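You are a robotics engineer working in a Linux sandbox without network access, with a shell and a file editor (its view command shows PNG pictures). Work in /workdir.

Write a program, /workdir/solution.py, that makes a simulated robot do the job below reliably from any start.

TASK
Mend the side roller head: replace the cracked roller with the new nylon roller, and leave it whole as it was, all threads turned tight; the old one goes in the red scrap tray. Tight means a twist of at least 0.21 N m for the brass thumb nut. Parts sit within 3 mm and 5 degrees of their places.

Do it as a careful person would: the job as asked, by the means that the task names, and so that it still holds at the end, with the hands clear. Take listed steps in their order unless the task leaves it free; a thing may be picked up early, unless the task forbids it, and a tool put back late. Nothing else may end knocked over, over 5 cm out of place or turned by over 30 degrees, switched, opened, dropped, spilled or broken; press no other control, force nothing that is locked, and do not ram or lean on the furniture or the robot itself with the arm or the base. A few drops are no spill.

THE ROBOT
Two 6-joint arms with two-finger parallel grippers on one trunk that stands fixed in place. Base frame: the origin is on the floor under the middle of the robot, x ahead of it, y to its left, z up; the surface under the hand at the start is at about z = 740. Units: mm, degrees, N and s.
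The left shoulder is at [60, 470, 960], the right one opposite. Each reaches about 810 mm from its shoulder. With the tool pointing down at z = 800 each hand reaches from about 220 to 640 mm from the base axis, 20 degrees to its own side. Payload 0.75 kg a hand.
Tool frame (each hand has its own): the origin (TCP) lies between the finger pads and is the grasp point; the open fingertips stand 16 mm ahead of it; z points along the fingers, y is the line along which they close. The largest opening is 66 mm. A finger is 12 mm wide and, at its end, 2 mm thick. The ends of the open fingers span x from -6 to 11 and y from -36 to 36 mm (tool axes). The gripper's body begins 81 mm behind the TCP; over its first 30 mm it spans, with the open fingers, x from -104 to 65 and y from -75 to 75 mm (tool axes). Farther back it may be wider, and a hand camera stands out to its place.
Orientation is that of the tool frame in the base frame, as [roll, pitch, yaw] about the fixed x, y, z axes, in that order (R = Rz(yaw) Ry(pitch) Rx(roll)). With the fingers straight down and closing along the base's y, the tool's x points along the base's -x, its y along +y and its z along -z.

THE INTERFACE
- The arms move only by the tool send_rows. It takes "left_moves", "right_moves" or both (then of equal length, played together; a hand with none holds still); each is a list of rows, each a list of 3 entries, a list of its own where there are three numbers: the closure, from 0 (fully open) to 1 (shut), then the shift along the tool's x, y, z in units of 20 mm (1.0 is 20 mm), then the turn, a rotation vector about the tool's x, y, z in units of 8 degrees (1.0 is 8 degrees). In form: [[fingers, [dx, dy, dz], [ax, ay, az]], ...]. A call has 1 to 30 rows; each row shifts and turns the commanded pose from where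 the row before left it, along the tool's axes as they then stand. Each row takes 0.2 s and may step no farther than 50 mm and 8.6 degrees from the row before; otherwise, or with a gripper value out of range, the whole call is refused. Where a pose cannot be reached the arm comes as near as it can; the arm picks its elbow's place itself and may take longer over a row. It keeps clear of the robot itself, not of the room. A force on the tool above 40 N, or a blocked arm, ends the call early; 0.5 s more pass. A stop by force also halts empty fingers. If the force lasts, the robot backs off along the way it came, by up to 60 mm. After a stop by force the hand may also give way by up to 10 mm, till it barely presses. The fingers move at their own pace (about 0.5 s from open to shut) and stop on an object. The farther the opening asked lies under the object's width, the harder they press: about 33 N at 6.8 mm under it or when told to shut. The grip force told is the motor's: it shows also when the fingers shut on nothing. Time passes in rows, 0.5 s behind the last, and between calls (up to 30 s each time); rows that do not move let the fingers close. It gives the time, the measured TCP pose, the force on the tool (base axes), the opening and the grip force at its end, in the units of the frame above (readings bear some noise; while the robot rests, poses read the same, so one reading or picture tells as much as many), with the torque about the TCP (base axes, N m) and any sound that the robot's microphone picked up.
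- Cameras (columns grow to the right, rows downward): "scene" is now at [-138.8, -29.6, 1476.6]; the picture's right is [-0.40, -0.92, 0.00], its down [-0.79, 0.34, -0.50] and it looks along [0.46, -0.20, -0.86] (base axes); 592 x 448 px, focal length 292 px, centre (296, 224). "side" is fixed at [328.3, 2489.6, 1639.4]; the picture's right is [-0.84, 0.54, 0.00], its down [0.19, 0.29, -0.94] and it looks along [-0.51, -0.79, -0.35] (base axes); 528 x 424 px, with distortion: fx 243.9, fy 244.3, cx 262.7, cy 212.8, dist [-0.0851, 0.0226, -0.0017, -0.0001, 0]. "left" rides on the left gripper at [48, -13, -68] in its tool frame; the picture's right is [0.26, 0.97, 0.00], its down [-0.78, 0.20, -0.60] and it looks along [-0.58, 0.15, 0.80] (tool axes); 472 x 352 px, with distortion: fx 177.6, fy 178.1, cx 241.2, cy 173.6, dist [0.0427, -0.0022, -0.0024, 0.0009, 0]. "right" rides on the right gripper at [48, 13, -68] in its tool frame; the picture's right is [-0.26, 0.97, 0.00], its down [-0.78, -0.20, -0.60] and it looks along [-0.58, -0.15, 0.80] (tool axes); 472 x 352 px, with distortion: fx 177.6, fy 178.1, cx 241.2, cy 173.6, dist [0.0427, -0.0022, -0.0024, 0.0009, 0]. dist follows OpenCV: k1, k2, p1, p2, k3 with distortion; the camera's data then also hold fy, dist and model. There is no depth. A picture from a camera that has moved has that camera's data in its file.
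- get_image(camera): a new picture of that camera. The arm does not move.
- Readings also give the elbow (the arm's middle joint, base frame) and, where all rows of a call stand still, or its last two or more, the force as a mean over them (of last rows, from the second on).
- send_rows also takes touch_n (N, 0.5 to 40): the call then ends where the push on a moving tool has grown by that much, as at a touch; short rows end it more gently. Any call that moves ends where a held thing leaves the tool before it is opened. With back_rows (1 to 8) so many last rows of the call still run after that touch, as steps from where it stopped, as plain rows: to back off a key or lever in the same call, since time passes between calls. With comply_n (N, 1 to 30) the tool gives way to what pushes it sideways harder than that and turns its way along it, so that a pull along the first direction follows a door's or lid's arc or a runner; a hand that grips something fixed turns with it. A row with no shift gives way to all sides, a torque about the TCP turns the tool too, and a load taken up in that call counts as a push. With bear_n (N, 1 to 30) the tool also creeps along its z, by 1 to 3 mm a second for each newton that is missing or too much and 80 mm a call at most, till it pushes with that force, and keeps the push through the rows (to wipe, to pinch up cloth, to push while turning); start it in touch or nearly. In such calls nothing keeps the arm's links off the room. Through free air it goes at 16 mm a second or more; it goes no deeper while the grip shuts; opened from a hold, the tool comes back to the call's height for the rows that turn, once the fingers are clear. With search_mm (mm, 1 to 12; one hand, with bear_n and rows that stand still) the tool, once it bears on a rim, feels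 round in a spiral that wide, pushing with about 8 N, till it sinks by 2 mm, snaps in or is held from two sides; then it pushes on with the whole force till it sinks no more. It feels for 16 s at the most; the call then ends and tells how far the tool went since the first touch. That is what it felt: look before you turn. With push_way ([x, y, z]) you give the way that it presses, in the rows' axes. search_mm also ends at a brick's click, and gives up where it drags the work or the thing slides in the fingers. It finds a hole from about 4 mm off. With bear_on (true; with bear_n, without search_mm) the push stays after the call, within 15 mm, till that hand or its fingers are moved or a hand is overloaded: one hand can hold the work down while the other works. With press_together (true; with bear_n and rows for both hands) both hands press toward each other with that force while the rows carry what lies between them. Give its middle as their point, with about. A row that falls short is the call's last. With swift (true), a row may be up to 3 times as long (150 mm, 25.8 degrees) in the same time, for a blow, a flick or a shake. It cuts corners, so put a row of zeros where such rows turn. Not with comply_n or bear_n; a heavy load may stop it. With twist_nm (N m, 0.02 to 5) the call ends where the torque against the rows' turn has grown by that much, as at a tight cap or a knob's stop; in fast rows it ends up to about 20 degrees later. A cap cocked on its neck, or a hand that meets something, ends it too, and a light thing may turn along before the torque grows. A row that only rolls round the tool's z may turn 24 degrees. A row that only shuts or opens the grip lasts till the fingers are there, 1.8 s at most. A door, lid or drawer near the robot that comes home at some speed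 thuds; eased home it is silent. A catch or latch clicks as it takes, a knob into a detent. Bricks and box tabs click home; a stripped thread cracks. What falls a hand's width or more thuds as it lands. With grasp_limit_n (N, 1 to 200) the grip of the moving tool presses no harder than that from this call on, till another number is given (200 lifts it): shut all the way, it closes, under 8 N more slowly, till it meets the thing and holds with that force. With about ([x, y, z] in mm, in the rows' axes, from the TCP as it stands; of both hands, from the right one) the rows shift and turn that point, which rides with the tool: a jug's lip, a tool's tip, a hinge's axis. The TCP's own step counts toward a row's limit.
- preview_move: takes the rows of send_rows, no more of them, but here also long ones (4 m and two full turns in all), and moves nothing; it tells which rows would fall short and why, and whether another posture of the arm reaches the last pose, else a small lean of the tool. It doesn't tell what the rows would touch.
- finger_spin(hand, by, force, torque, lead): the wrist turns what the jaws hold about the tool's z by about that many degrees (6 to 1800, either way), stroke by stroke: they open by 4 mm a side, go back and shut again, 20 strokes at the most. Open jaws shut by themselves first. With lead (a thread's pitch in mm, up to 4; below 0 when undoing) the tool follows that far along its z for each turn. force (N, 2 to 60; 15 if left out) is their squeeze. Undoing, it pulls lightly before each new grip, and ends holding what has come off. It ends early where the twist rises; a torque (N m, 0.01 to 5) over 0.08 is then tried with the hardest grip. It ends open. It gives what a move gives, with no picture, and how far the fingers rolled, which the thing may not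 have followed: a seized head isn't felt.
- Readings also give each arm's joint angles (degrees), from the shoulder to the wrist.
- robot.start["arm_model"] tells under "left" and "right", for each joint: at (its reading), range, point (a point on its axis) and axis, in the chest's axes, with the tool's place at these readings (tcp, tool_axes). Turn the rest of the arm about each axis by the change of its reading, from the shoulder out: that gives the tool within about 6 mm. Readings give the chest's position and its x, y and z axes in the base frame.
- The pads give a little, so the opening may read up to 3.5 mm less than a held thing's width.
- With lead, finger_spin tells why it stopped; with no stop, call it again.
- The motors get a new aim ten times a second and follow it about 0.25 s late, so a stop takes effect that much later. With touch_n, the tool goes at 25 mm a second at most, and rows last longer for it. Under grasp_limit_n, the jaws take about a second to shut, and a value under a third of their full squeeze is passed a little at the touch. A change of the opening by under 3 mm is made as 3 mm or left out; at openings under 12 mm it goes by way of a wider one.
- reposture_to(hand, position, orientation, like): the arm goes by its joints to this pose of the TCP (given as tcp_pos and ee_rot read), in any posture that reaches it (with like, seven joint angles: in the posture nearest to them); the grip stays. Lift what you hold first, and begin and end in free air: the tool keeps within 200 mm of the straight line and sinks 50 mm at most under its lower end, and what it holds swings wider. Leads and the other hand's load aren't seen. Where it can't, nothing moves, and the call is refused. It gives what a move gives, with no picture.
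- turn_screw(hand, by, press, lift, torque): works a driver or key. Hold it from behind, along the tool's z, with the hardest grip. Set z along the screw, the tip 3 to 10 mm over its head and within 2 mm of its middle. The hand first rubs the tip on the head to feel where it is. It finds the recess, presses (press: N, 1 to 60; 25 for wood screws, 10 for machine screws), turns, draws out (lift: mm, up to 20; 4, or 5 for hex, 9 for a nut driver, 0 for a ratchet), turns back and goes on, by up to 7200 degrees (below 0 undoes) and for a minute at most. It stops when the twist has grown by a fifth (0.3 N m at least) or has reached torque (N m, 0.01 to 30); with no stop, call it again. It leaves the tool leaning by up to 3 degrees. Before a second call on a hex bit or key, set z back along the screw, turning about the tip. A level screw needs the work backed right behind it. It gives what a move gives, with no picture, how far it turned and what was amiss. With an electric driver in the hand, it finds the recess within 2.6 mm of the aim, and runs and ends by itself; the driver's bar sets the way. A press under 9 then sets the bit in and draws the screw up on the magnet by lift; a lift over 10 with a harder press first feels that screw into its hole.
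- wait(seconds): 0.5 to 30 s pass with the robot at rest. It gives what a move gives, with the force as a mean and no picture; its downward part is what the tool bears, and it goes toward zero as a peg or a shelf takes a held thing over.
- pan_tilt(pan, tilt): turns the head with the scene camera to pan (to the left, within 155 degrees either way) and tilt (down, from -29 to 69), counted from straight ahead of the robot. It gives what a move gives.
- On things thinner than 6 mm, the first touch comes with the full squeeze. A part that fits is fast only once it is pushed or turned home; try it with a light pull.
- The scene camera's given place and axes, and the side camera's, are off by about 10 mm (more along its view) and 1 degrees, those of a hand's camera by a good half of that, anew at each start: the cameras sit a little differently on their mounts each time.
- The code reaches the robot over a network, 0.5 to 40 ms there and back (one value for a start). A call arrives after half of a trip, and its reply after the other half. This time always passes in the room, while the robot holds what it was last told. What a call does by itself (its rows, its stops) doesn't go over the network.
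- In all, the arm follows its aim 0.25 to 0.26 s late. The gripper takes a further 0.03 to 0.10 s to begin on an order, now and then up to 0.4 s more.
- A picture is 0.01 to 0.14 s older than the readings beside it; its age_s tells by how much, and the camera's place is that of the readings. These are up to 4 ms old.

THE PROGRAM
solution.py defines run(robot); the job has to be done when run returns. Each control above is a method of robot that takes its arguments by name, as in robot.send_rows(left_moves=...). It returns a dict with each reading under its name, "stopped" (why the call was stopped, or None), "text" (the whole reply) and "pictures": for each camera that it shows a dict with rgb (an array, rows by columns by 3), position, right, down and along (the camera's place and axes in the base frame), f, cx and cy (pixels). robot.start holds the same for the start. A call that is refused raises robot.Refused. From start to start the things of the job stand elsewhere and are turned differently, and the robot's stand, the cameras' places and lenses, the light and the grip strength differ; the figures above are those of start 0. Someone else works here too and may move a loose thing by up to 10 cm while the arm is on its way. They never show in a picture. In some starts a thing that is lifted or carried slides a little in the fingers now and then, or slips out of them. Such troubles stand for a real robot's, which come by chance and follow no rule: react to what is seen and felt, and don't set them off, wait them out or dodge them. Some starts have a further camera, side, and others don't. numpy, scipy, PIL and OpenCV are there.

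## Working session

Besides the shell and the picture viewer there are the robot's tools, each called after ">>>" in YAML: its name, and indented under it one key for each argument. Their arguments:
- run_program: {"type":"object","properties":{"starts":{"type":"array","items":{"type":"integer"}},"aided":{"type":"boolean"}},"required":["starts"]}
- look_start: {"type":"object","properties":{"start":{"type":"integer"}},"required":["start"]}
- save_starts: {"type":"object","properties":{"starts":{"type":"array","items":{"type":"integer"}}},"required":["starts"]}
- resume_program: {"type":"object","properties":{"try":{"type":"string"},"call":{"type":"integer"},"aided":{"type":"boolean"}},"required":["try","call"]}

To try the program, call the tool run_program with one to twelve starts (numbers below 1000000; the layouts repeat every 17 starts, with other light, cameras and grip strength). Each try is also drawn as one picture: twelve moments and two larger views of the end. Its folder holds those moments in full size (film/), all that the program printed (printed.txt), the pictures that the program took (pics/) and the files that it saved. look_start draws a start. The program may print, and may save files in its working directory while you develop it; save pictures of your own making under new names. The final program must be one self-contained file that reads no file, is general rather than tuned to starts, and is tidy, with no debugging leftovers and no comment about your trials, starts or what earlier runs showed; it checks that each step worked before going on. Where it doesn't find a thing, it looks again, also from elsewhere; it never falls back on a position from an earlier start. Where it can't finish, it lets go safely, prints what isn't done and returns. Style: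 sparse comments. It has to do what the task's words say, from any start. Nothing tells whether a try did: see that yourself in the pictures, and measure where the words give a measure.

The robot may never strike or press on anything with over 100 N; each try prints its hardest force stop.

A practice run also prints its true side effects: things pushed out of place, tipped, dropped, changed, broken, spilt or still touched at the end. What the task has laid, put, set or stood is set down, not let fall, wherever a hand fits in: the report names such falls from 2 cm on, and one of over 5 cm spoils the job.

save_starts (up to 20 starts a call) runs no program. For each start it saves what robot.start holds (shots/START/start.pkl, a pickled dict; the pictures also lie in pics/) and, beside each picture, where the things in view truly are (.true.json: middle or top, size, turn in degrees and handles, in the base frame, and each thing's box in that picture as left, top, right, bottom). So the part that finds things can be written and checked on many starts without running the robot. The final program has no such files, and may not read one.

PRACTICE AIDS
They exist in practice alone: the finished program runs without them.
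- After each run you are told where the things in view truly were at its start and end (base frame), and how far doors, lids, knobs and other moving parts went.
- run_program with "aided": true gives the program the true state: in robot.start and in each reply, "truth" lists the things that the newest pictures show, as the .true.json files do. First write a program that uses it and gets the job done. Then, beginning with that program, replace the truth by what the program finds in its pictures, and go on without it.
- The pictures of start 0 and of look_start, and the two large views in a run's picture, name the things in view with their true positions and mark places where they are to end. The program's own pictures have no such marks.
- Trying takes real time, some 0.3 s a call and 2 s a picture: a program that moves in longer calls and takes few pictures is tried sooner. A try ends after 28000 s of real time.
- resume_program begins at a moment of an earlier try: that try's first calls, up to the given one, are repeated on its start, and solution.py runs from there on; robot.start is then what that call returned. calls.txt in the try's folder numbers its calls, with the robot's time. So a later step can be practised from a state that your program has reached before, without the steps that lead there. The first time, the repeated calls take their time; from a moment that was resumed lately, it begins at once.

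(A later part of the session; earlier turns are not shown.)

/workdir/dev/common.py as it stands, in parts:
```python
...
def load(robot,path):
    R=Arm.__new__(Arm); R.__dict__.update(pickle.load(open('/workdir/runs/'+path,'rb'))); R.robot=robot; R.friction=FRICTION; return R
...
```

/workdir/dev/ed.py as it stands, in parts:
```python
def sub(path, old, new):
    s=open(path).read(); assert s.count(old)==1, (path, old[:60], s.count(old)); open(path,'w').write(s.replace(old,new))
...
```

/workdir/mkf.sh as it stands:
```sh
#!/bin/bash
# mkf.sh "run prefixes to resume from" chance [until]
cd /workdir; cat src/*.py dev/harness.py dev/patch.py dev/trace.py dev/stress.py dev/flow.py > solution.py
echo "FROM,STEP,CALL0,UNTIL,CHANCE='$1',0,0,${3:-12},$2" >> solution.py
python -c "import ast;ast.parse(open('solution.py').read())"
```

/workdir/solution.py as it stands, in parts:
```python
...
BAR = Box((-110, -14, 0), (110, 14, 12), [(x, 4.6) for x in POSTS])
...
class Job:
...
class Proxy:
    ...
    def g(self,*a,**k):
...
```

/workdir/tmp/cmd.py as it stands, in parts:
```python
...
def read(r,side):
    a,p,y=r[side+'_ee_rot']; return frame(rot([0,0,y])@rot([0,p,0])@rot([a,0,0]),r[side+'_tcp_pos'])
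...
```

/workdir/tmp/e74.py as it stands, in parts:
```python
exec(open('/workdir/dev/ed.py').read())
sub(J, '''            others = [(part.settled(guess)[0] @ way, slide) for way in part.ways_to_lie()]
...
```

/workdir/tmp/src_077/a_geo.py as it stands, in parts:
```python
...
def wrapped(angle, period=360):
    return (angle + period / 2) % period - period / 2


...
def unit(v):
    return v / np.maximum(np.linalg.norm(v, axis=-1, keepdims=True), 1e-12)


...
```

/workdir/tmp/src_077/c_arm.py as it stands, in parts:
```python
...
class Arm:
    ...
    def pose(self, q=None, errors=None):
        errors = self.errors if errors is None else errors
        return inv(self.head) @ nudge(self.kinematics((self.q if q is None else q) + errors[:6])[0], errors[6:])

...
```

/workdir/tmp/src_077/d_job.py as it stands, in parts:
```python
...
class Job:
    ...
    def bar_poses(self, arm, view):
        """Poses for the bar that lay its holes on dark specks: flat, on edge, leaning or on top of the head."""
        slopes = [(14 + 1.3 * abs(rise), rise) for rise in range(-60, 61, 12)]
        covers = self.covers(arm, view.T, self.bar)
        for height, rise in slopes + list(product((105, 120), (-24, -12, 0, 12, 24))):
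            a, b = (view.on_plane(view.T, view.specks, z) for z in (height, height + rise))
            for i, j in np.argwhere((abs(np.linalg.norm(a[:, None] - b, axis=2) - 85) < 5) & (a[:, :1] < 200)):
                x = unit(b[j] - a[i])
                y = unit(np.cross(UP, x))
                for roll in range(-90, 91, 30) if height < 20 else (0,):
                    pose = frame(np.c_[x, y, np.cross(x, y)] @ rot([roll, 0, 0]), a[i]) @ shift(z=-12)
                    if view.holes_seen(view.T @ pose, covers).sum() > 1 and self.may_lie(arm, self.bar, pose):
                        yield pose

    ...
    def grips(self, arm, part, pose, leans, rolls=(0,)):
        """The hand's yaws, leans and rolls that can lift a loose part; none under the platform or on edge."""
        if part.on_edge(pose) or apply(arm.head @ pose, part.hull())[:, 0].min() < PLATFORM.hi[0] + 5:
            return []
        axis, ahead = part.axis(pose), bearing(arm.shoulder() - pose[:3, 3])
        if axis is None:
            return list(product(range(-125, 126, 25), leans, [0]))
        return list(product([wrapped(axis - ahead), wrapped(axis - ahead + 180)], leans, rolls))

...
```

```bash
cd /workdir; cat runs/077_start93/printed.txt | tail -30; python - <<'E'
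import pickle,numpy as np
for s in (93,90,94,85):
    L=pickle.load(open(f'runs/077_start{s}/log.pkl','rb'))
    print(s,len(L))
    T=[(i,r.get('truth')) for i,(n,k,r) in enumerate(L) if r.get('truth')]
    for i,t in (T[0],T[-1]):
        t=t if isinstance(t,list) else t['things']
        print(i)
        for a in t: print('   ',{k:v for k,v in a.items() if k not in('box',)})
    if s==93: break
E
```

```text
93 523
0
    {'name': 'nylon roller', 'centre': [450.0, 65.0, 784.0], 'size': [56.0, 56.0, 40.0], 'yaw': -90.0, 'tilt': 0, 'foot_top_z': [764.0, 804.0]}
    {'name': 'steel roller', 'centre': [450.0, 65.0, 818.0], 'size': [46.0, 46.0, 28.0], 'yaw': -90.0, 'tilt': 0, 'foot_top_z': [804.0, 832.0]}
    {'name': 'nylon roller', 'centre': [304.0, -39.0, 760.0], 'size': [56.0, 56.0, 40.0], 'yaw': 97.0, 'tilt': 0, 'foot_top_z': [740.0, 780.0]}
    {'name': 'steel roller', 'centre': [450.0, -20.0, 818.0], 'size': [46.0, 46.0, 28.0], 'yaw': -90.0, 'tilt': 0, 'foot_top_z': [804.0, 832.0]}
    {'name': 'nylon roller', 'centre': [450.0, -105.0, 784.0], 'size': [56.0, 56.0, 40.0], 'yaw': -90.0, 'tilt': 0, 'foot_top_z': [764.0, 804.0]}
    {'name': 'steel roller', 'centre': [450.0, -105.0, 818.0], 'size': [46.0, 46.0, 28.0], 'yaw': -90.0, 'tilt': 0, 'foot_top_z': [804.0, 832.0]}
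    {'name': 'tie bar', 'centre': [450.0, -20.0, 839.0], 'size': [220.0, 28.0, 12.0], 'yaw': -90.0, 'tilt': 0, 'foot_top_z': [833.0, 845.0]}
    {'name': 'brass thumb nut', 'centre': [450.0, 65.0, 853.0], 'size': [30.0, 30.0, 16.0], 'yaw': -90.0, 'tilt': 0, 'foot_top_z': [845.0, 861.0]}
    {'name': 'brass thumb nut', 'centre': [450.0, -105.0, 853.0], 'size': [30.0, 30.0, 16.0], 'yaw': -90.0, 'tilt': 0, 'foot_top_z': [845.0, 861.0]}
    {'name': 'cracked roller', 'centre': [450.0, -20.0, 784.0], 'size': [56.0, 56.0, 40.0], 'yaw': -90.0, 'tilt': 0, 'foot_top_z': [764.0, 804.0]}
    {'name': 'former scrap', 'top': [465.0, -295.0, 744.0], 'size': [134.0, 114.0], 'yaw': -90.0}
    {'name': 'red scrap tray', 'centre': [465.0, -295.0, 755.0], 'size': [140.0, 120.0, 30.0], 'yaw': -90.0, 'tilt': 0, 'foot_top_z': [740.0, 770.0]}
    {'name': 'hose spigot', 'centre': [433.0, 386.0, 765.0], 'size': [26.0, 26.0, 54.0], 'yaw': -90.0, 'tilt': 90, 'foot_top_z': [752.0, 778.0]}
522
    {'name': 'nylon roller', 'centre': [450.0, 65.0, 784.0], 'size': [56.0, 56.0, 40.0], 'yaw': -90.0, 'tilt': 0, 'foot_top_z': [764.0, 804.0]}
    {'name': 'steel roller', 'centre': [450.0, 65.0, 818.0], 'size': [46.0, 46.0, 28.0], 'yaw': -90.0, 'tilt': 0, 'foot_top_z': [804.0, 832.0]}
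    {'name': 'nylon roller', 'centre': [450.0, -20.0, 784.0], 'size': [56.0, 56.0, 40.0], 'yaw': 6.0, 'tilt': 0, 'foot_top_z': [764.0, 804.0]}
    {'name': 'steel roller', 'centre': [450.0, -20.0, 818.0], 'size': [46.0, 46.0, 28.0], 'yaw': -86.0, 'tilt': 0, 'foot_top_z': [804.0, 832.0]}
    {'name': 'nylon roller', 'centre': [450.0, -105.0, 784.0], 'size': [56.0, 56.0, 40.0], 'yaw': -90.0, 'tilt': 0, 'foot_top_z': [764.0, 804.0]}
    {'name': 'steel roller', 'centre': [450.0, -105.0, 818.0], 'size': [46.0, 46.0, 28.0], 'yaw': -90.0, 'tilt': 0, 'foot_top_z': [804.0, 832.0]}
    {'name': 'tie bar', 'centre': [451.0, -19.0, 839.0], 'size': [220.0, 28.0, 12.0], 'yaw': 90.0, 'tilt': 0, 'foot_top_z': [833.0, 845.0]}
    {'name': 'brass thumb nut', 'centre': [450.0, 65.0, 853.0], 'size': [30.0, 30.0, 16.0], 'yaw': 22.0, 'tilt': 0, 'foot_top_z': [845.0, 861.0]}
    {'name': 'brass thumb nut', 'centre': [450.0, -105.0, 853.0], 'size': [30.0, 30.0, 16.0], 'yaw': 113.0, 'tilt': 0, 'foot_top_z': [845.0, 861.0]}
    {'name': 'cracked roller', 'centre': [467.0, -298.0, 764.0], 'size': [56.0, 56.0, 40.0], 'yaw': -115.0, 'tilt': 0, 'foot_top_z': [744.0, 784.0]}
    {'name': 'former scrap', 'top': [465.0, -295.0, 744.0], 'size': [134.0, 114.0], 'yaw': -90.0}
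    {'name': 'hose spigot', 'centre': [433.0, 386.0, 765.0], 'size': [26.0, 26.0, 54.0], 'yaw': -90.0, 'tilt': 90, 'foot_top_z': [752.0, 778.0]}
    {'name': 'drain plug', 'centre': [442.0, 458.0, 765.0], 'size': [26.0, 26.0, 35.0], 'yaw': -90.0, 'tilt': 90, 'foot_top_z': [752.0, 778.0]}
    {'name': 'red scrap tray', 'centre': [465.0, -295.0, 755.0], 'size': [140.0, 120.0, 30.0], 'yaw': -90.0, 'tilt': 0, 'foot_top_z': [740.0, 770.0]}
```

```bash
cd /workdir; ./mkf.sh "077_start93" 0; tail -3 solution.py; sed -n 1,3p runs/077_start93/calls.txt | cut -c1-200; grep -n "^175\|^ *175" runs/077_start93/calls.txt | cut -c1-200; sed -n '/checkpoint 4 call 175/,/checkpoint 5 call/p' runs/077_start93/out.txt | cut -c1-230 | grep -v "observe" | head -90
```

```text
    job.attempt(job.withdraw); say('ALL DONE')
def run(robot): wrap(robot,flow)
FROM,STEP,CALL0,UNTIL,CHANCE='077_start93',0,0,12,0
1 2.5 s send_rows
2 3.7 s send_rows
3 3.7 s get_image
175:175 372.6 s get_image
[175 t=373 r=375] ===== checkpoint 4 call 175
[175 t=373 r=375] ===== take off the tie bar
[185 t=384 r=382]  glide [  0.   -0.9 113. ] -> True tcp[  0.1  -1.1 110.3] w48.6 F[1.6, 2.3, 1.6] tw0.01
[185 t=384 r=382] reach_for R tie bar [  0.   -0.9 113. ] -> None tcp[  0.1  -1.1 110.3] w48.6 F[1.6, 2.3, 1.6] tw0.01
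[186 t=385 r=384] clasp R tie bar -> True tcp[ -0.1  -1.7 108.3] w27.6 load[-0.3 -0.  93. ] tilt[-0.   0.6] yaw-89.92 F[2.1, 2.2, 3.6] tw0.01
[189 t=388 r=389] draw_off R tie bar -> None tcp[  0.9  -0.9 148. ] w27.6 load[  0.8   0.5 132.3] tilt[-0.2 -1.6] yaw-90.00 F[1.9, 1.8, -3.2] tw-0.04
[190 t=390 r=391] DROPPED tie bar from [-36.1   0.5 135.1] tilt [-3.  0.  0.]
[190 t=390 r=391]  set_down R [-110. -300.    0.] RAISED Failed test drop
[190 t=390 r=391] FAILED TRY: test drop
[190 t=390 r=391] ===== checkpoint 4_190 call 190
Trying again because test drop.
[194 t=394 r=393] free_hand -> None
[196 t=396 r=395] pose_on_post R view tie bar -> None part q0.20 n236 x[-0.1 -0.  -1.2 -0.   0.3 -0.2] | part q0.19 n241 x[-0.2 -0.2  0.4  0.1  0.3 -0.1] | part q0.14 n250 x[-0.3 -0.  -0.1 -0.  -0.1  0.1]
[198 t=398 r=397] pose_on_post R view tie bar -> None part q0.17 n297 x[ 0.1  0.2  0.7  0.2 -0.7  0. ] | part q0.17 n296 x[-0.5 -0.   0.2 -0.2  0.  -0.1] | part q0.16 n297 x[-0.3 -0.1 -0.2 -0.   0.1 -0. ]
[200 t=400 r=401]  spot R tie bar [-72.    2.1   0. ] fit_any_way -> False [-72.    2.1   0. ] tilt0 TRUE [-133.    5.    7.]t0 part q0.32 n241 x[ 1.9  0.9 -0.9 -0.   0.6 -1.9] | part q0.30 n123 x[ 0.8  1.5  2.7  0.   1.6 -0.9] | 
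[202 t=403 r=405]  sightings R tie bar -> ()  TRUE [-133.    5.    7.]t0 part q0.60 n228 x[-3.1  1.4 -1.6  0.   1.6 -0.6] | part q0.53 n230 x[ 1.   0.  -0.7  0.   2.9  0.4] | part q0.24 n188 x[11.6 -3.9 -0.1 -0.   1.   0. ]
[204 t=406 r=409]  sightings R tie bar -> ([-144.     0.7   49.7]) tilt26 TRUE [-133.    5.    7.]t0 part q0.87 n99 x[ 0.  -1.9  1.2  0.4 -0.2  0. ] | part q0.63 n182 x[ 2.6  0.5 -0.2  0.   1.5 -0.7] | part q0.47 n318 x[ 3.2 -2.7 
[206 t=408 r=415]  spot R tie bar [-144.     0.7   49.7] fit_any_way -> False [-72.    2.1   0. ] tilt0 TRUE [-133.    5.    7.]t0 part q0.96 n100 x[ 1.   0.3 -1.5  0.1  0.2 -0. ] | part q0.36 n185 x[ 0.6  0.8 -1.9 -0.   1.6  1.6]
[208 t=412 r=419]  sightings R tie bar -> ()  TRUE [-133.    5.    7.]t0 part q1.00 n35 x[ 0.5 -1.  -0.9  0.  -0.2 -0. ] | part q0.84 n98 x[ 0.8 -0.3  1.7  0.3 -0.1 -0. ] | part q0.66 n287 x[  0.6   3.6  -2.5 -28.6   0.7  -0.3]
[210 t=416 r=422]  sightings R tie bar -> ()  TRUE [-133.    5.    7.]t0 part q0.92 n100 x[ 1.4 -1.1 -1.   0.8  0.5  0. ]
[213 t=422 r=428]  sightings L tie bar -> ()  TRUE [-127.   -1.    8.]t0 part q0.99 n99 x[ 0.9 -0.6 -1.6  0.2  0.6 -0. ] | part q0.41 n318 x[ 0.  -0.5  0.2 -0.  -2.5 -0.1] | part q0.38 n318 x[ -0.   -3.3  -0.4 -14.1  -2.8  -0.1]
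[216 t=428 r=433]  sightings R tie bar -> ()  TRUE [-133.    5.    6.]t0 part q0.14 n107 x[ 1.6 -2.2  0.4  0.   1.9 -0.7] | part q0.13 n83 x[ 0.7  0.5 -0.1  0.  -1.7  0.3]
[219 t=435 r=437]  sightings L tie bar -> ()  TRUE [-126.   -1.    8.]t0 
[222 t=440 r=441]  sightings R tie bar -> ()  TRUE [-133.    5.    6.]t0 
[225 t=443 r=446]  sightings L tie bar -> ()  TRUE [-126.   -1.    8.]t0 part q0.98 n99 x[ 0.7  0.2  0.2  0.4 -0.   0. ] | part q0.40 n241 x[ 0.9  0.6 -1.8 -0.  -1.4 -2.3] | part q0.37 n241 x[ 1.4 -0.5 -1.3  0.  -1.7  0.9]
[228 t=449 r=451]  sightings R tie bar -> ()  TRUE [-133.    5.    6.]t0 
[228 t=449 r=451]  make_handy R tie bar RAISED Failed the tie bar is not to be seen
[228 t=449 r=451] FAILED TRY: the tie bar is not to be seen
[228 t=449 r=451] ===== checkpoint 4_228 call 228
Trying again because the tie bar is not to be seen.
[232 t=452 r=453] free_hand -> None
[234 t=457 r=457] pose_on_post R view tie bar -> None part q0.18 n222 x[-0.2 -0.1 -1.3  0.1 -0.4 -0. ] | part q0.15 n240 x[ 0.1  0.1  0.  -0.1  0.   0. ] | part q0.14 n228 x[ 0.2 -0.1 -1.2 -0.2  0.1  0. ]
[236 t=458 r=459] pose_on_post R view tie bar -> None part q0.17 n296 x[-0.2 -0.   0.1 -0.1 -0.2 -0. ] | part q0.16 n282 x[-0.6 -0.1 -1.1 -0.1 -0.6 -0.1] | part q0.15 n299 x[-0.6 -0.1  0.4  0.1 -0.5 -0. ]
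[238 t=460 r=467]  spot R tie bar [-72.    2.1   0. ] fit_any_way -> False [-72.    2.1   0. ] tilt0 TRUE [-133.    5.    6.]t0 part q0.37 n179 x[ 1.7 -0.2 -0.2  0.   0.9 -2.1] | part q0.35 n101 x[ 1.5 -1.8  0.2 -1.6 -0.3  0.4] | 
[240 t=464 r=473]  sightings R tie bar -> ()  TRUE [-133.    5.    6.]t0 part q0.56 n232 x[-3.1  1.3  0.1  0.   2.  -0.8] | part q0.50 n236 x[ 0.4  0.4 -2.   0.   1.9 -0.2] | part q0.26 n189 x[12.2 -3.1 -2.9 -0.   0.6 -0. ]
[242 t=467 r=478]  sightings R tie bar -> ()  TRUE [-133.    5.    6.]t0 part q0.90 n99 x[-0.  -1.6  1.   0.6 -0.1  0. ] | part q0.45 n318 x[-4.2 -3.2 -5.2 18.3  4.7  0.4] | part q0.45 n318 x[ 3.4  2.  -5.8  3.7 -0.9  6.8]
[244 t=471 r=484]  sightings R tie bar -> ([-132.8   -0.7    5.4]) tilt0 TRUE [-133.    5.    6.]t0 part q0.95 n215 x[-4.  11.7 -6.6 45.6  6.1  0. ] | part q0.94 n234 x[ -3.3  -3.6  -9.2 -35.7   3.1   2.6] | part q0.94 n231 x[-3.3
[246 t=474 r=496]  spot R tie bar [-132.8   -0.7    5.4] fit_any_way -> True [-131.9    1.7    1.1] tilt0 TRUE [-133.    5.    6.]t0 part q0.99 n104 x[ 0.6 -1.  -0.5  0.1  0.1 -0. ] | part q0.97 n98 x[-2.  -2.4  6.5  0.9  0.9  0. 
[246 t=474 r=496]  any_grip tie bar R -> None 
[246 t=474 r=496]   any_hold tie bar -> (R (-60 -77.68 -3)) 
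[249 t=482 r=501]    spot R tie bar [-131.9    1.7    1.1] fit_part -> True [-132.1    1.2    0.8] tilt0 TRUE [-133.    5.    6.]t0 part q1.00 n136 x[ 0.5 -0.3 -0.3  0.1 -0.1 -0.1] | part q0.95 n99 x[-0.  -1.  -0.4  0.1  0.2  0. ]
[251 t=486 r=503]   close_in R tie bar <lambda> array -> True tcp[-145.3   61.2   20.7] w47.6 F[0.1, 0.5, 0.2] tw0.01
[255 t=493 r=512]  shove tie bar -> None
[257 t=496 r=516]  spot R tie bar [-102.6  -43.6    0.8] fit_any_way -> True [-101.4  -43.3    1.1] tilt0 TRUE [-101.  -40.    6.]t0 part q0.96 n249 x[-0.7  7.8 -1.8 31.9  0.7  0.1] | part q0.92 n249 x[-0.1  1.3  0.2  0.1  0.5  0.
[257 t=496 r=516] make_handy R tie bar -> (47.54 0 0) tcp[-129.8  -80.8  147.8] w47.6 F[0.4, 0.8, 1.7] tw0.03
[257 t=496 r=516] RESULT ok take off the tie bar 82
[257 t=496 r=516] ===== checkpoint 5 call 257
```

>>> resume_program:
  try: "077_start93"
  call: 175
  aided: true

```text
start 93: the program ran to its end; ended at 827 s after 280 calls; force stops 0; side effects: none; picture: runs/078_start93/film.png
truly, at the start (base frame, mm): nylon roller middle [450.0, 65.0, 784.0], turned -90.0 degrees; steel roller middle [450.0, 65.0, 818.0], turned -90.0 degrees; nylon roller middle [304.0, -39.0, 760.0], turned 97.0 degrees; steel roller middle [450.0, -20.0, 818.0], turned -90.0 degrees; nylon roller middle [450.0, -105.0, 784.0], turned -90.0 degrees; steel roller middle [450.0, -105.0, 818.0], turned -90.0 degrees; tie bar middle [450.0, -20.0, 839.0], turned -90.0 degrees; brass thumb nut middle [450.0, 65.0, 853.0], turned -90.0 degrees; brass thumb nut middle [450.0, -105.0, 853.0], turned -90.0 degrees; cracked roller middle [450.0, -20.0, 784.0], turned -90.0 degrees; former scrap top [465.0, -295.0, 744.0], turned -90.0 degrees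; red scrap tray middle [465.0, -295.0, 755.0], turned -90.0 degrees; hose spigot middle [433.0, 386.0, 765.0], turned -90.0 degrees
truly, at the end (base frame, mm): nylon roller middle [450.0, 65.0, 784.0], turned -90.0 degrees; steel roller middle [450.0, 65.0, 818.0], turned -90.0 degrees; nylon roller middle [450.0, -20.0, 784.0], turned 86.0 degrees; steel roller middle [450.0, -20.0, 818.0], turned -86.0 degrees; nylon roller middle [450.0, -105.0, 784.0], turned -90.0 degrees; steel roller middle [450.0, -105.0, 818.0], turned -90.0 degrees; tie bar middle [451.0, -19.0, 839.0], turned -90.0 degrees; brass thumb nut middle [450.0, 65.0, 853.0], turned 23.0 degrees; brass thumb nut middle [450.0, -105.0, 853.0], turned 113.0 degrees; cracked roller middle [466.0, -295.0, 764.0], turned -115.0 degrees; former scrap top [465.0, -295.0, 744.0], turned -90.0 degrees; red scrap tray middle [465.0, -295.0, 755.0], turned -90.0 degrees
```

```bash
cd /workdir; python - <<'E'
import pickle,numpy as np
L=pickle.load(open('runs/077_start93/log.pkl','rb'))
last=None
for i,(n,k,r) in enumerate(L):
    t=r.get('truth')
    if not t: continue
    t=t if isinstance(t,list) else t['things']
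    for a in t:
        if 'bar' in a['name']:
            s=(tuple(np.round(np.array(a['centre'])/10)),round(a['yaw']/5),a['tilt'])
            if s!=last: print(i,a['centre'],a['yaw'],a['tilt']); last=s
E
sed -n '/checkpoint 9 call/,/checkpoint 10 call/p' runs/077_start93/out.txt | cut -c1-230 | grep -v "observe" | head -40
```

```text
0 [450.0, -20.0, 839.0] -90.0 0
187 [448.0, -21.0, 867.0] -90.0 1
188 [450.0, -19.0, 878.0] -90.0 1
190 [319.0, -18.0, 746.0] -78.0 0
253 [349.0, -62.0, 746.0] -78.0 0
371 [348.0, -64.0, 746.0] -78.0 1
372 [347.0, -66.0, 765.0] -78.0 1
374 [467.0, -22.0, 898.0] 71.0 9
375 [484.0, -21.0, 916.0] 90.0 0
377 [448.0, -21.0, 883.0] 90.0 4
379 [449.0, -21.0, 878.0] 90.0 3
381 [450.0, -20.0, 872.0] 90.0 2
383 [450.0, -20.0, 853.0] 90.0 1
385 [450.0, -19.0, 844.0] 90.0 1
386 [451.0, -19.0, 839.0] 90.0 2
387 [451.0, -19.0, 839.0] 90.0 0
[363 t=648 r=688] ===== checkpoint 9 call 363
[363 t=648 r=688] ===== refit the tie bar
[365 t=650 r=694]  spot R tie bar [-101.4  -43.3    1.1] fit_any_way -> True [-101.2  -43.3    0.7] tilt0 TRUE [-101.  -40.    6.]t0 part q0.99 n252 x[-0.9  7.7 -1.8 31.5  0.5  0. ] | part q0.98 n248 x[-0.   0.2 -0.4  0.1  0.3 -0.
[365 t=650 r=694] make_handy R tie bar 6 -> (-132.53 22 0) tcp[-128.4  -81.3  142.7] w66.1 F[-0.2, 0.1, 1.2] tw0.01
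[368 t=658 r=700]   spot R tie bar [-101.2  -43.3    0.7] fit_part -> True [-101.7  -42.8    1.1] tilt0 TRUE [-101.  -40.    6.]t0 part q0.99 n198 x[-0.5 -0.3  0.4 -0.1  0.2 -0.1] | part q0.58 n90 x[-1.   0.6  4.   0.1 -0.3 -0. ]
[370 t=661 r=702]  close_in R tie bar <lambda> array -> True tcp[-103.7  -41.6   18.9] w48.3 F[-3.9, -6.4, 5.0] tw0.12
[371 t=662 r=703]  clasp R tie bar -> True tcp[-103.8  -41.2   18.9] w27.6 load[-103.5  -43.2    1.1] tilt[-0.1  0.4] yaw102.38 F[-3.6, -5.5, 6.0] tw0.10
[373 t=664 r=706] pick_up R tie bar (-132.53 22 0) -> True tcp[-104.4  -44.    38.2] w27.6 load[-104.   -46.4   20.1] tilt[-0.6  1.4] yaw101.74 F[3.3, 5.7, -4.6] tw0.02
[382 t=677 r=725]  glide [  0.4  -3.1 137.7] 4 -> True tcp[  0.6  -3.1 142.5] w27.6 load[  0.   -0.2 123.8] tilt[-0.9  0.5] yaw-89.96 F[3.7, 4.3, -2.0] tw0.02
[383 t=680 r=728]       NOTE {'stopped in row 9 (right hand)': "the force on the tool changed by as much as was asked; the commanded pose now lies on the row's line, as far along as the tool got"} 
[384 t=681 r=730]       NOTE {'stopped in row 4 (right hand)': "the force on the tool changed by as much as was asked; the commanded pose now lies on the row's line, as far along as the tool got"} 
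[385 t=682 r=732]       NOTE {'stopped in row 5 (right hand)': "the force on the tool changed by as much as was asked; the commanded pose now lies on the row's line, as far along as the tool got"} 
[386 t=684 r=734]       NOTE {'stopped in row 3 (right hand)': "the force on the tool changed by as much as was asked; the commanded pose now lies on the row's line, as far along as the tool got"} 
[386 t=684 r=734]  lower R [ 0.  0. 93.] -> -0.68 tcp[  0.8  -2.  111. ] w27.6 load[ 0.4  1.2 92.3] tilt[ 0.1 -0. ] yaw-89.94 F[-1.4, -1.0, 0.1] tw0.00
[386 t=684 r=734] slip_on R tie bar 93.00 -> None tcp[  0.8  -2.  111. ] w27.6 load[ 0.4  1.2 92.3] tilt[ 0.1 -0. ] yaw-89.94 F[-1.4, -1.0, 0.1] tw0.00
[387 t=685 r=735] let_go R [ 0.  0. 93.] True -> None tcp[  0.8  -2.  111. ] w47.6 F[0.7, 0.2, -0.5] tw0.01
[390 t=689 r=739] pose_on_post R view tie bar -> [ 0.5  1.  92.6] tilt0.6 part q0.98 n214 x[-1.   0.5 -0.4  0.6  0.1  0.1] | part q0.95 n217 x[-0.6  0.2 -6.   0.4  0.   0. ] | part q0.34 n210 x[-0.5 -0.1 -0.  -0.1 -0.1 -0.1]
[390 t=689 r=739] ===== checkpoint 10 call 390
```

```bash
cd /workdir; ./mkf.sh "077_start93" 0; cat >> solution.py <<'E'
_grips=Job.grips
Job.grips=lambda s,arm,part,*a,**k:[g for g in _grips(s,arm,part,*a,**k) if part.shape is not BAR or abs(g[0])<90]
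E
grep "^363 " runs/077_start93/calls.txt
```

```text
363 648.2 s get_image
```

>>> resume_program:
  try: "077_start93"
  call: 363
  aided: true

```text
start 93: the program ran to its end; ended at 975 s after 182 calls; force stops 0; side effects: former bar was dropped, not set down; former nut was dropped, not set down; former nut was dropped, not set down; picture: runs/079_start93/film.png
truly, at the start (base frame, mm): nylon roller middle [450.0, 65.0, 784.0], turned -90.0 degrees; steel roller middle [450.0, 65.0, 818.0], turned -90.0 degrees; nylon roller middle [304.0, -39.0, 760.0], turned 97.0 degrees; steel roller middle [450.0, -20.0, 818.0], turned -90.0 degrees; nylon roller middle [450.0, -105.0, 784.0], turned -90.0 degrees; steel roller middle [450.0, -105.0, 818.0], turned -90.0 degrees; tie bar middle [450.0, -20.0, 839.0], turned -90.0 degrees; brass thumb nut middle [450.0, 65.0, 853.0], turned -90.0 degrees; brass thumb nut middle [450.0, -105.0, 853.0], turned -90.0 degrees; cracked roller middle [450.0, -20.0, 784.0], turned -90.0 degrees; former scrap top [465.0, -295.0, 744.0], turned -90.0 degrees; red scrap tray middle [465.0, -295.0, 755.0], turned -90.0 degrees; hose spigot middle [433.0, 386.0, 765.0], turned -90.0 degrees
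truly, at the end (base frame, mm): nylon roller middle [450.0, 65.0, 784.0], turned -90.0 degrees; steel roller middle [450.0, 65.0, 818.0], turned -90.0 degrees; nylon roller middle [450.0, -20.0, 784.0], turned 6.0 degrees; steel roller middle [450.0, -20.0, 818.0], turned -86.0 degrees; nylon roller middle [450.0, -105.0, 784.0], turned -90.0 degrees; steel roller middle [450.0, -105.0, 818.0], turned -90.0 degrees; tie bar middle [451.0, -19.0, 839.0], turned -90.0 degrees; brass thumb nut middle [450.0, 65.0, 853.0], turned 125.0 degrees; brass thumb nut middle [450.0, -105.0, 853.0], turned 113.0 degrees; cracked roller middle [467.0, -298.0, 764.0], turned -115.0 degrees; former scrap top [465.0, -295.0, 744.0], turned -90.0 degrees; red scrap tray middle [465.0, -295.0, 755.0], turned -90.0 degrees
```

```bash
cd /workdir; python - <<'E'
import pickle,numpy as np
L=pickle.load(open('runs/077_start93/log.pkl','rb'))
last={}
for i,(n,k,r) in enumerate(L):
    e={a:b for a,b in r.items() if 'sound' in a or 'heard' in a}
    if e: print(i,'SOUND',e)
    t=r.get('truth')
    if not t: continue
    t=t if isinstance(t,list) else t['things']
    for a in t:
        if 'nut' in a['name']:
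            s=tuple(np.round(np.array(a['centre'])/4))
            if s not in last and 170<i<400: print(i,a['centre'],a['yaw'],a['tilt'])
            last[s]=1
E
grep -il "thud" runs/077_start93/*.txt; grep -n "NOTE" runs/077_start93/out.txt | grep -v "as much as was asked" | cut -c1-250 | head -20
```

```text
69 SOUND {'heard': 'thud'}
145 SOUND {'heard': 'thud'}
171 [281.0, -137.0, 749.0] 86.0 6
190 SOUND {'heard': 'thud'}
398 [282.0, -139.0, 748.0] 86.0 0
399 [281.0, -139.0, 775.0] 86.0 0
254:[328 t=599 r=628]       NOTE {'the right tool went since the first touch': [0.1, 0.3, -37.9], 'stopped in row 5 (right hand)': 'it sank and bears again, or is held from two sides; the commanded pose is now the measured one'} tcp[-0.5  0.3 69.2] w
278:[355 t=638 r=676]       NOTE {'the right tool went since the first touch': [-0.2, -0.3, -5.2], 'stopped in row 5 (right hand)': 'it sank and bears again, or is held from two sides; the commanded pose is now the measured one'} tcp[  0.3   0.8 101.
327:[412 t=718 r=774]       NOTE {'the right tool went since the first touch': [-0.5, -0.3, -5.9], 'stopped in row 5 (right hand)': 'it sank and bears again, or is held from two sides; the commanded pose is now the measured one'} tcp[ -1.6 -86.4 130.
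```

View /workdir/runs/079_start93/film.png

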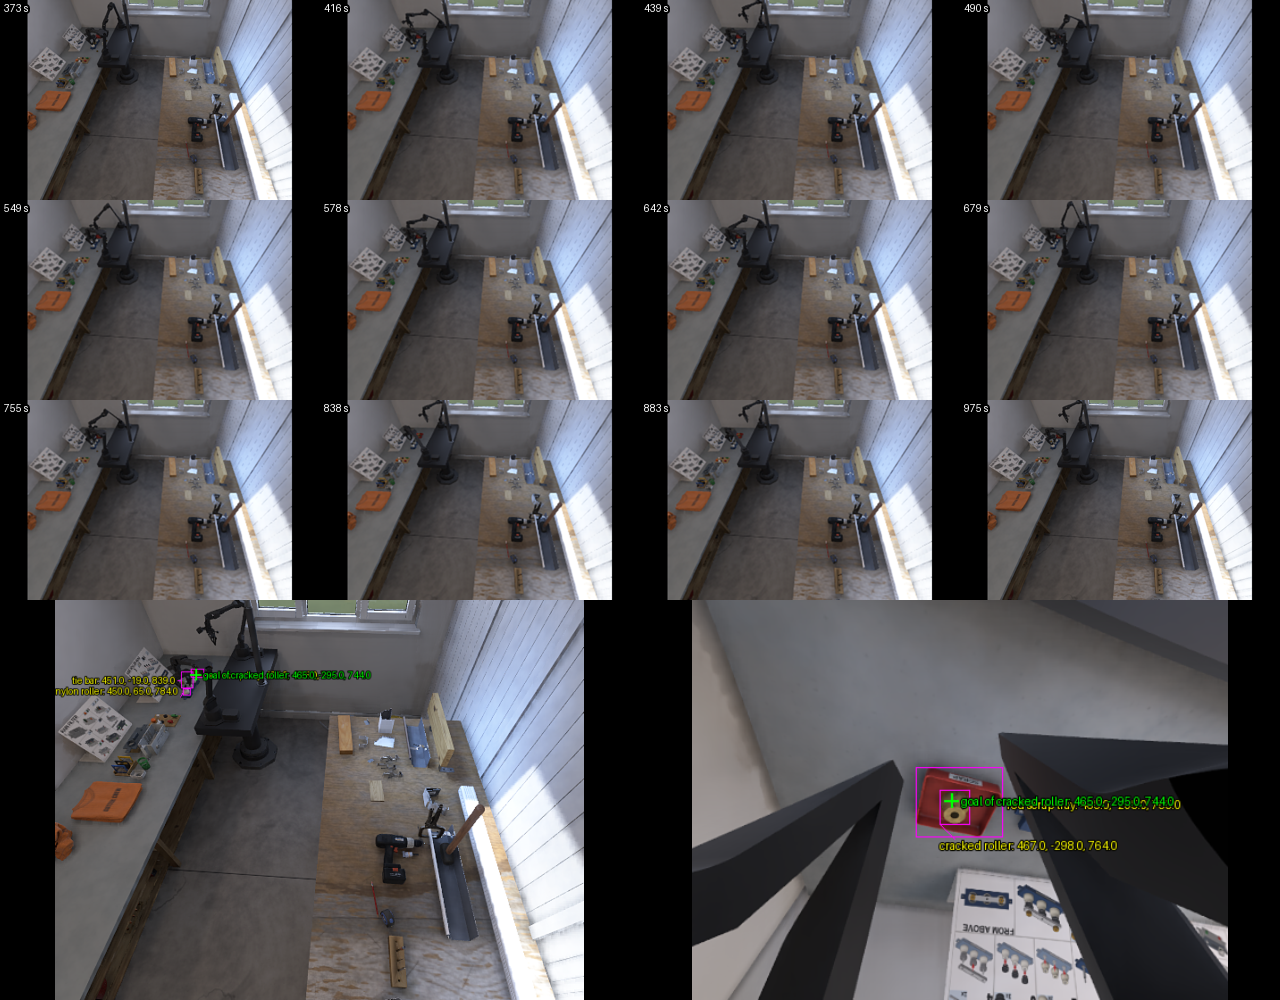

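```bash
cd /workdir; python - <<'E'
import pickle,numpy as np
for s in (85,87,88,90,91,92,93,94):
    L=pickle.load(open(f'runs/077_start{s}/log.pkl','rb'))
    print(s,[(i,r['heard']) for i,(n,k,r) in enumerate(L) if r.get('heard')])
E
for s in 85 87 88 90 91 92 93 94; do echo $s $(grep DROPPED runs/077_start$s/out.txt | sed -E 's/^\[([0-9]+).*DROPPED (.*) from \[.* ([0-9.]+) *\] tilt.*/\1:\2:\3/'); done
```

```text
85 [(100, 'thud')]
87 [(95, 'thud')]
88 [(97, 'thud'), (146, 'thud')]
90 [(133, 'thud'), (540, 'thud')]
91 [(197, 'thud'), (246, 'thud')]
92 [(119, 'thud'), (120, 'thud, thud')]
93 [(69, 'thud'), (145, 'thud'), (190, 'thud')]
94 [(83, 'thud'), (453, 'thud'), (676, 'thud')]
85 100:right thumb nut:95.6 194:new nylon roller:83.4 250:steel roller:90. 315:tie bar:50.7
87 95:left thumb nut:134.3
88 97:right thumb nut:132.3 146:steel roller:61.7 204:new nylon roller:58.2
90 133:steel roller:134.9 199:new nylon roller:134.1 348:steel roller:40.9 420:right thumb nut:50.2 540:left thumb nut:134.2
91 83:left thumb nut:54.8 197:right thumb nut:134.1 246:steel roller:134.
92 119:left thumb nut:134.5
93 69:left thumb nut:134. 145:right thumb nut:134.1 190:tie bar:135.1
94 83:left thumb nut:134.2 383:cracked roller:135.5 453:steel roller:112.7 551:right thumb nut:50.1 676:left thumb nut:134.1
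```

```bash
cd /workdir; cat dev/ed.py; cat mks.sh; cat > tmp/e80.py <<'E'
exec(open('/workdir/dev/ed.py').read())
sub(J,'''        """The hand's yaws, leans and rolls that can lift a loose part; none under the platform or on edge."""''',
'''        """The hand's yaws, leans and rolls that can lift a loose part; none under the platform or on edge.

        The bar is always taken from the same end, so that it goes back the way round that it was."""''')
sub(J,'''        return list(product([wrapped(axis - ahead), wrapped(axis - ahead + 180)], leans, rolls))''',
'''        turns = (0,) if part.shape is BAR else (0, 180)
        return list(product([wrapped(axis - ahead + turn) for turn in turns], leans, rolls))''')
sub(J,'''                x = unit(b[j] - a[i])
''','''                x = unit(b[j] - a[i])
                x *= np.copysign(1, x @ self.bar.pose[:3, 0])
''')
E
python tmp/e80.py; diff -r src tmp/src_077
```

```text
def sub(path, old, new):
    s=open(path).read(); assert s.count(old)==1, (path, old[:60], s.count(old)); open(path,'w').write(s.replace(old,new))
def between(path, a, b, new):
    s=open(path).read(); i=s.index(a); j=s.index(b,i); open(path,'w').write(s[:i]+new+s[j:])
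G='/workdir/src/a_geo.py'; S='/workdir/src/b_see.py'; A='/workdir/src/c_arm.py'; J='/workdir/src/d_job.py'; T='/workdir/dev/trace.py'
#!/bin/bash
# mks.sh "run prefixes to resume from" plan [0: stop after one]
cd /workdir; cat src/*.py dev/harness.py dev/patch.py dev/trace.py dev/stress.py > solution.py
echo "FROM,STEP,CALL0,UNTIL,PLAN='$1',0,0,${3:-12},'$2'" >> solution.py
python -c "import ast;ast.parse(open('solution.py').read())"
diff -r src/d_job.py tmp/src_077/d_job.py
449d448
<                 x *= np.copysign(1, x @ self.bar.pose[:3, 0])
549,551c548
<         """The hand's yaws, leans and rolls that can lift a loose part; none under the platform or on edge.
< 
<         The bar is always taken from the same end, so that it goes back the way round that it was."""
---
>         """The hand's yaws, leans and rolls that can lift a loose part; none under the platform or on edge."""
557,558c554
<         turns = (0,) if part.shape is BAR else (0, 180)
<         return list(product([wrapped(axis - ahead + turn) for turn in turns], leans, rolls))
---
>         return list(product([wrapped(axis - ahead), wrapped(axis - ahead + 180)], leans, rolls))
```

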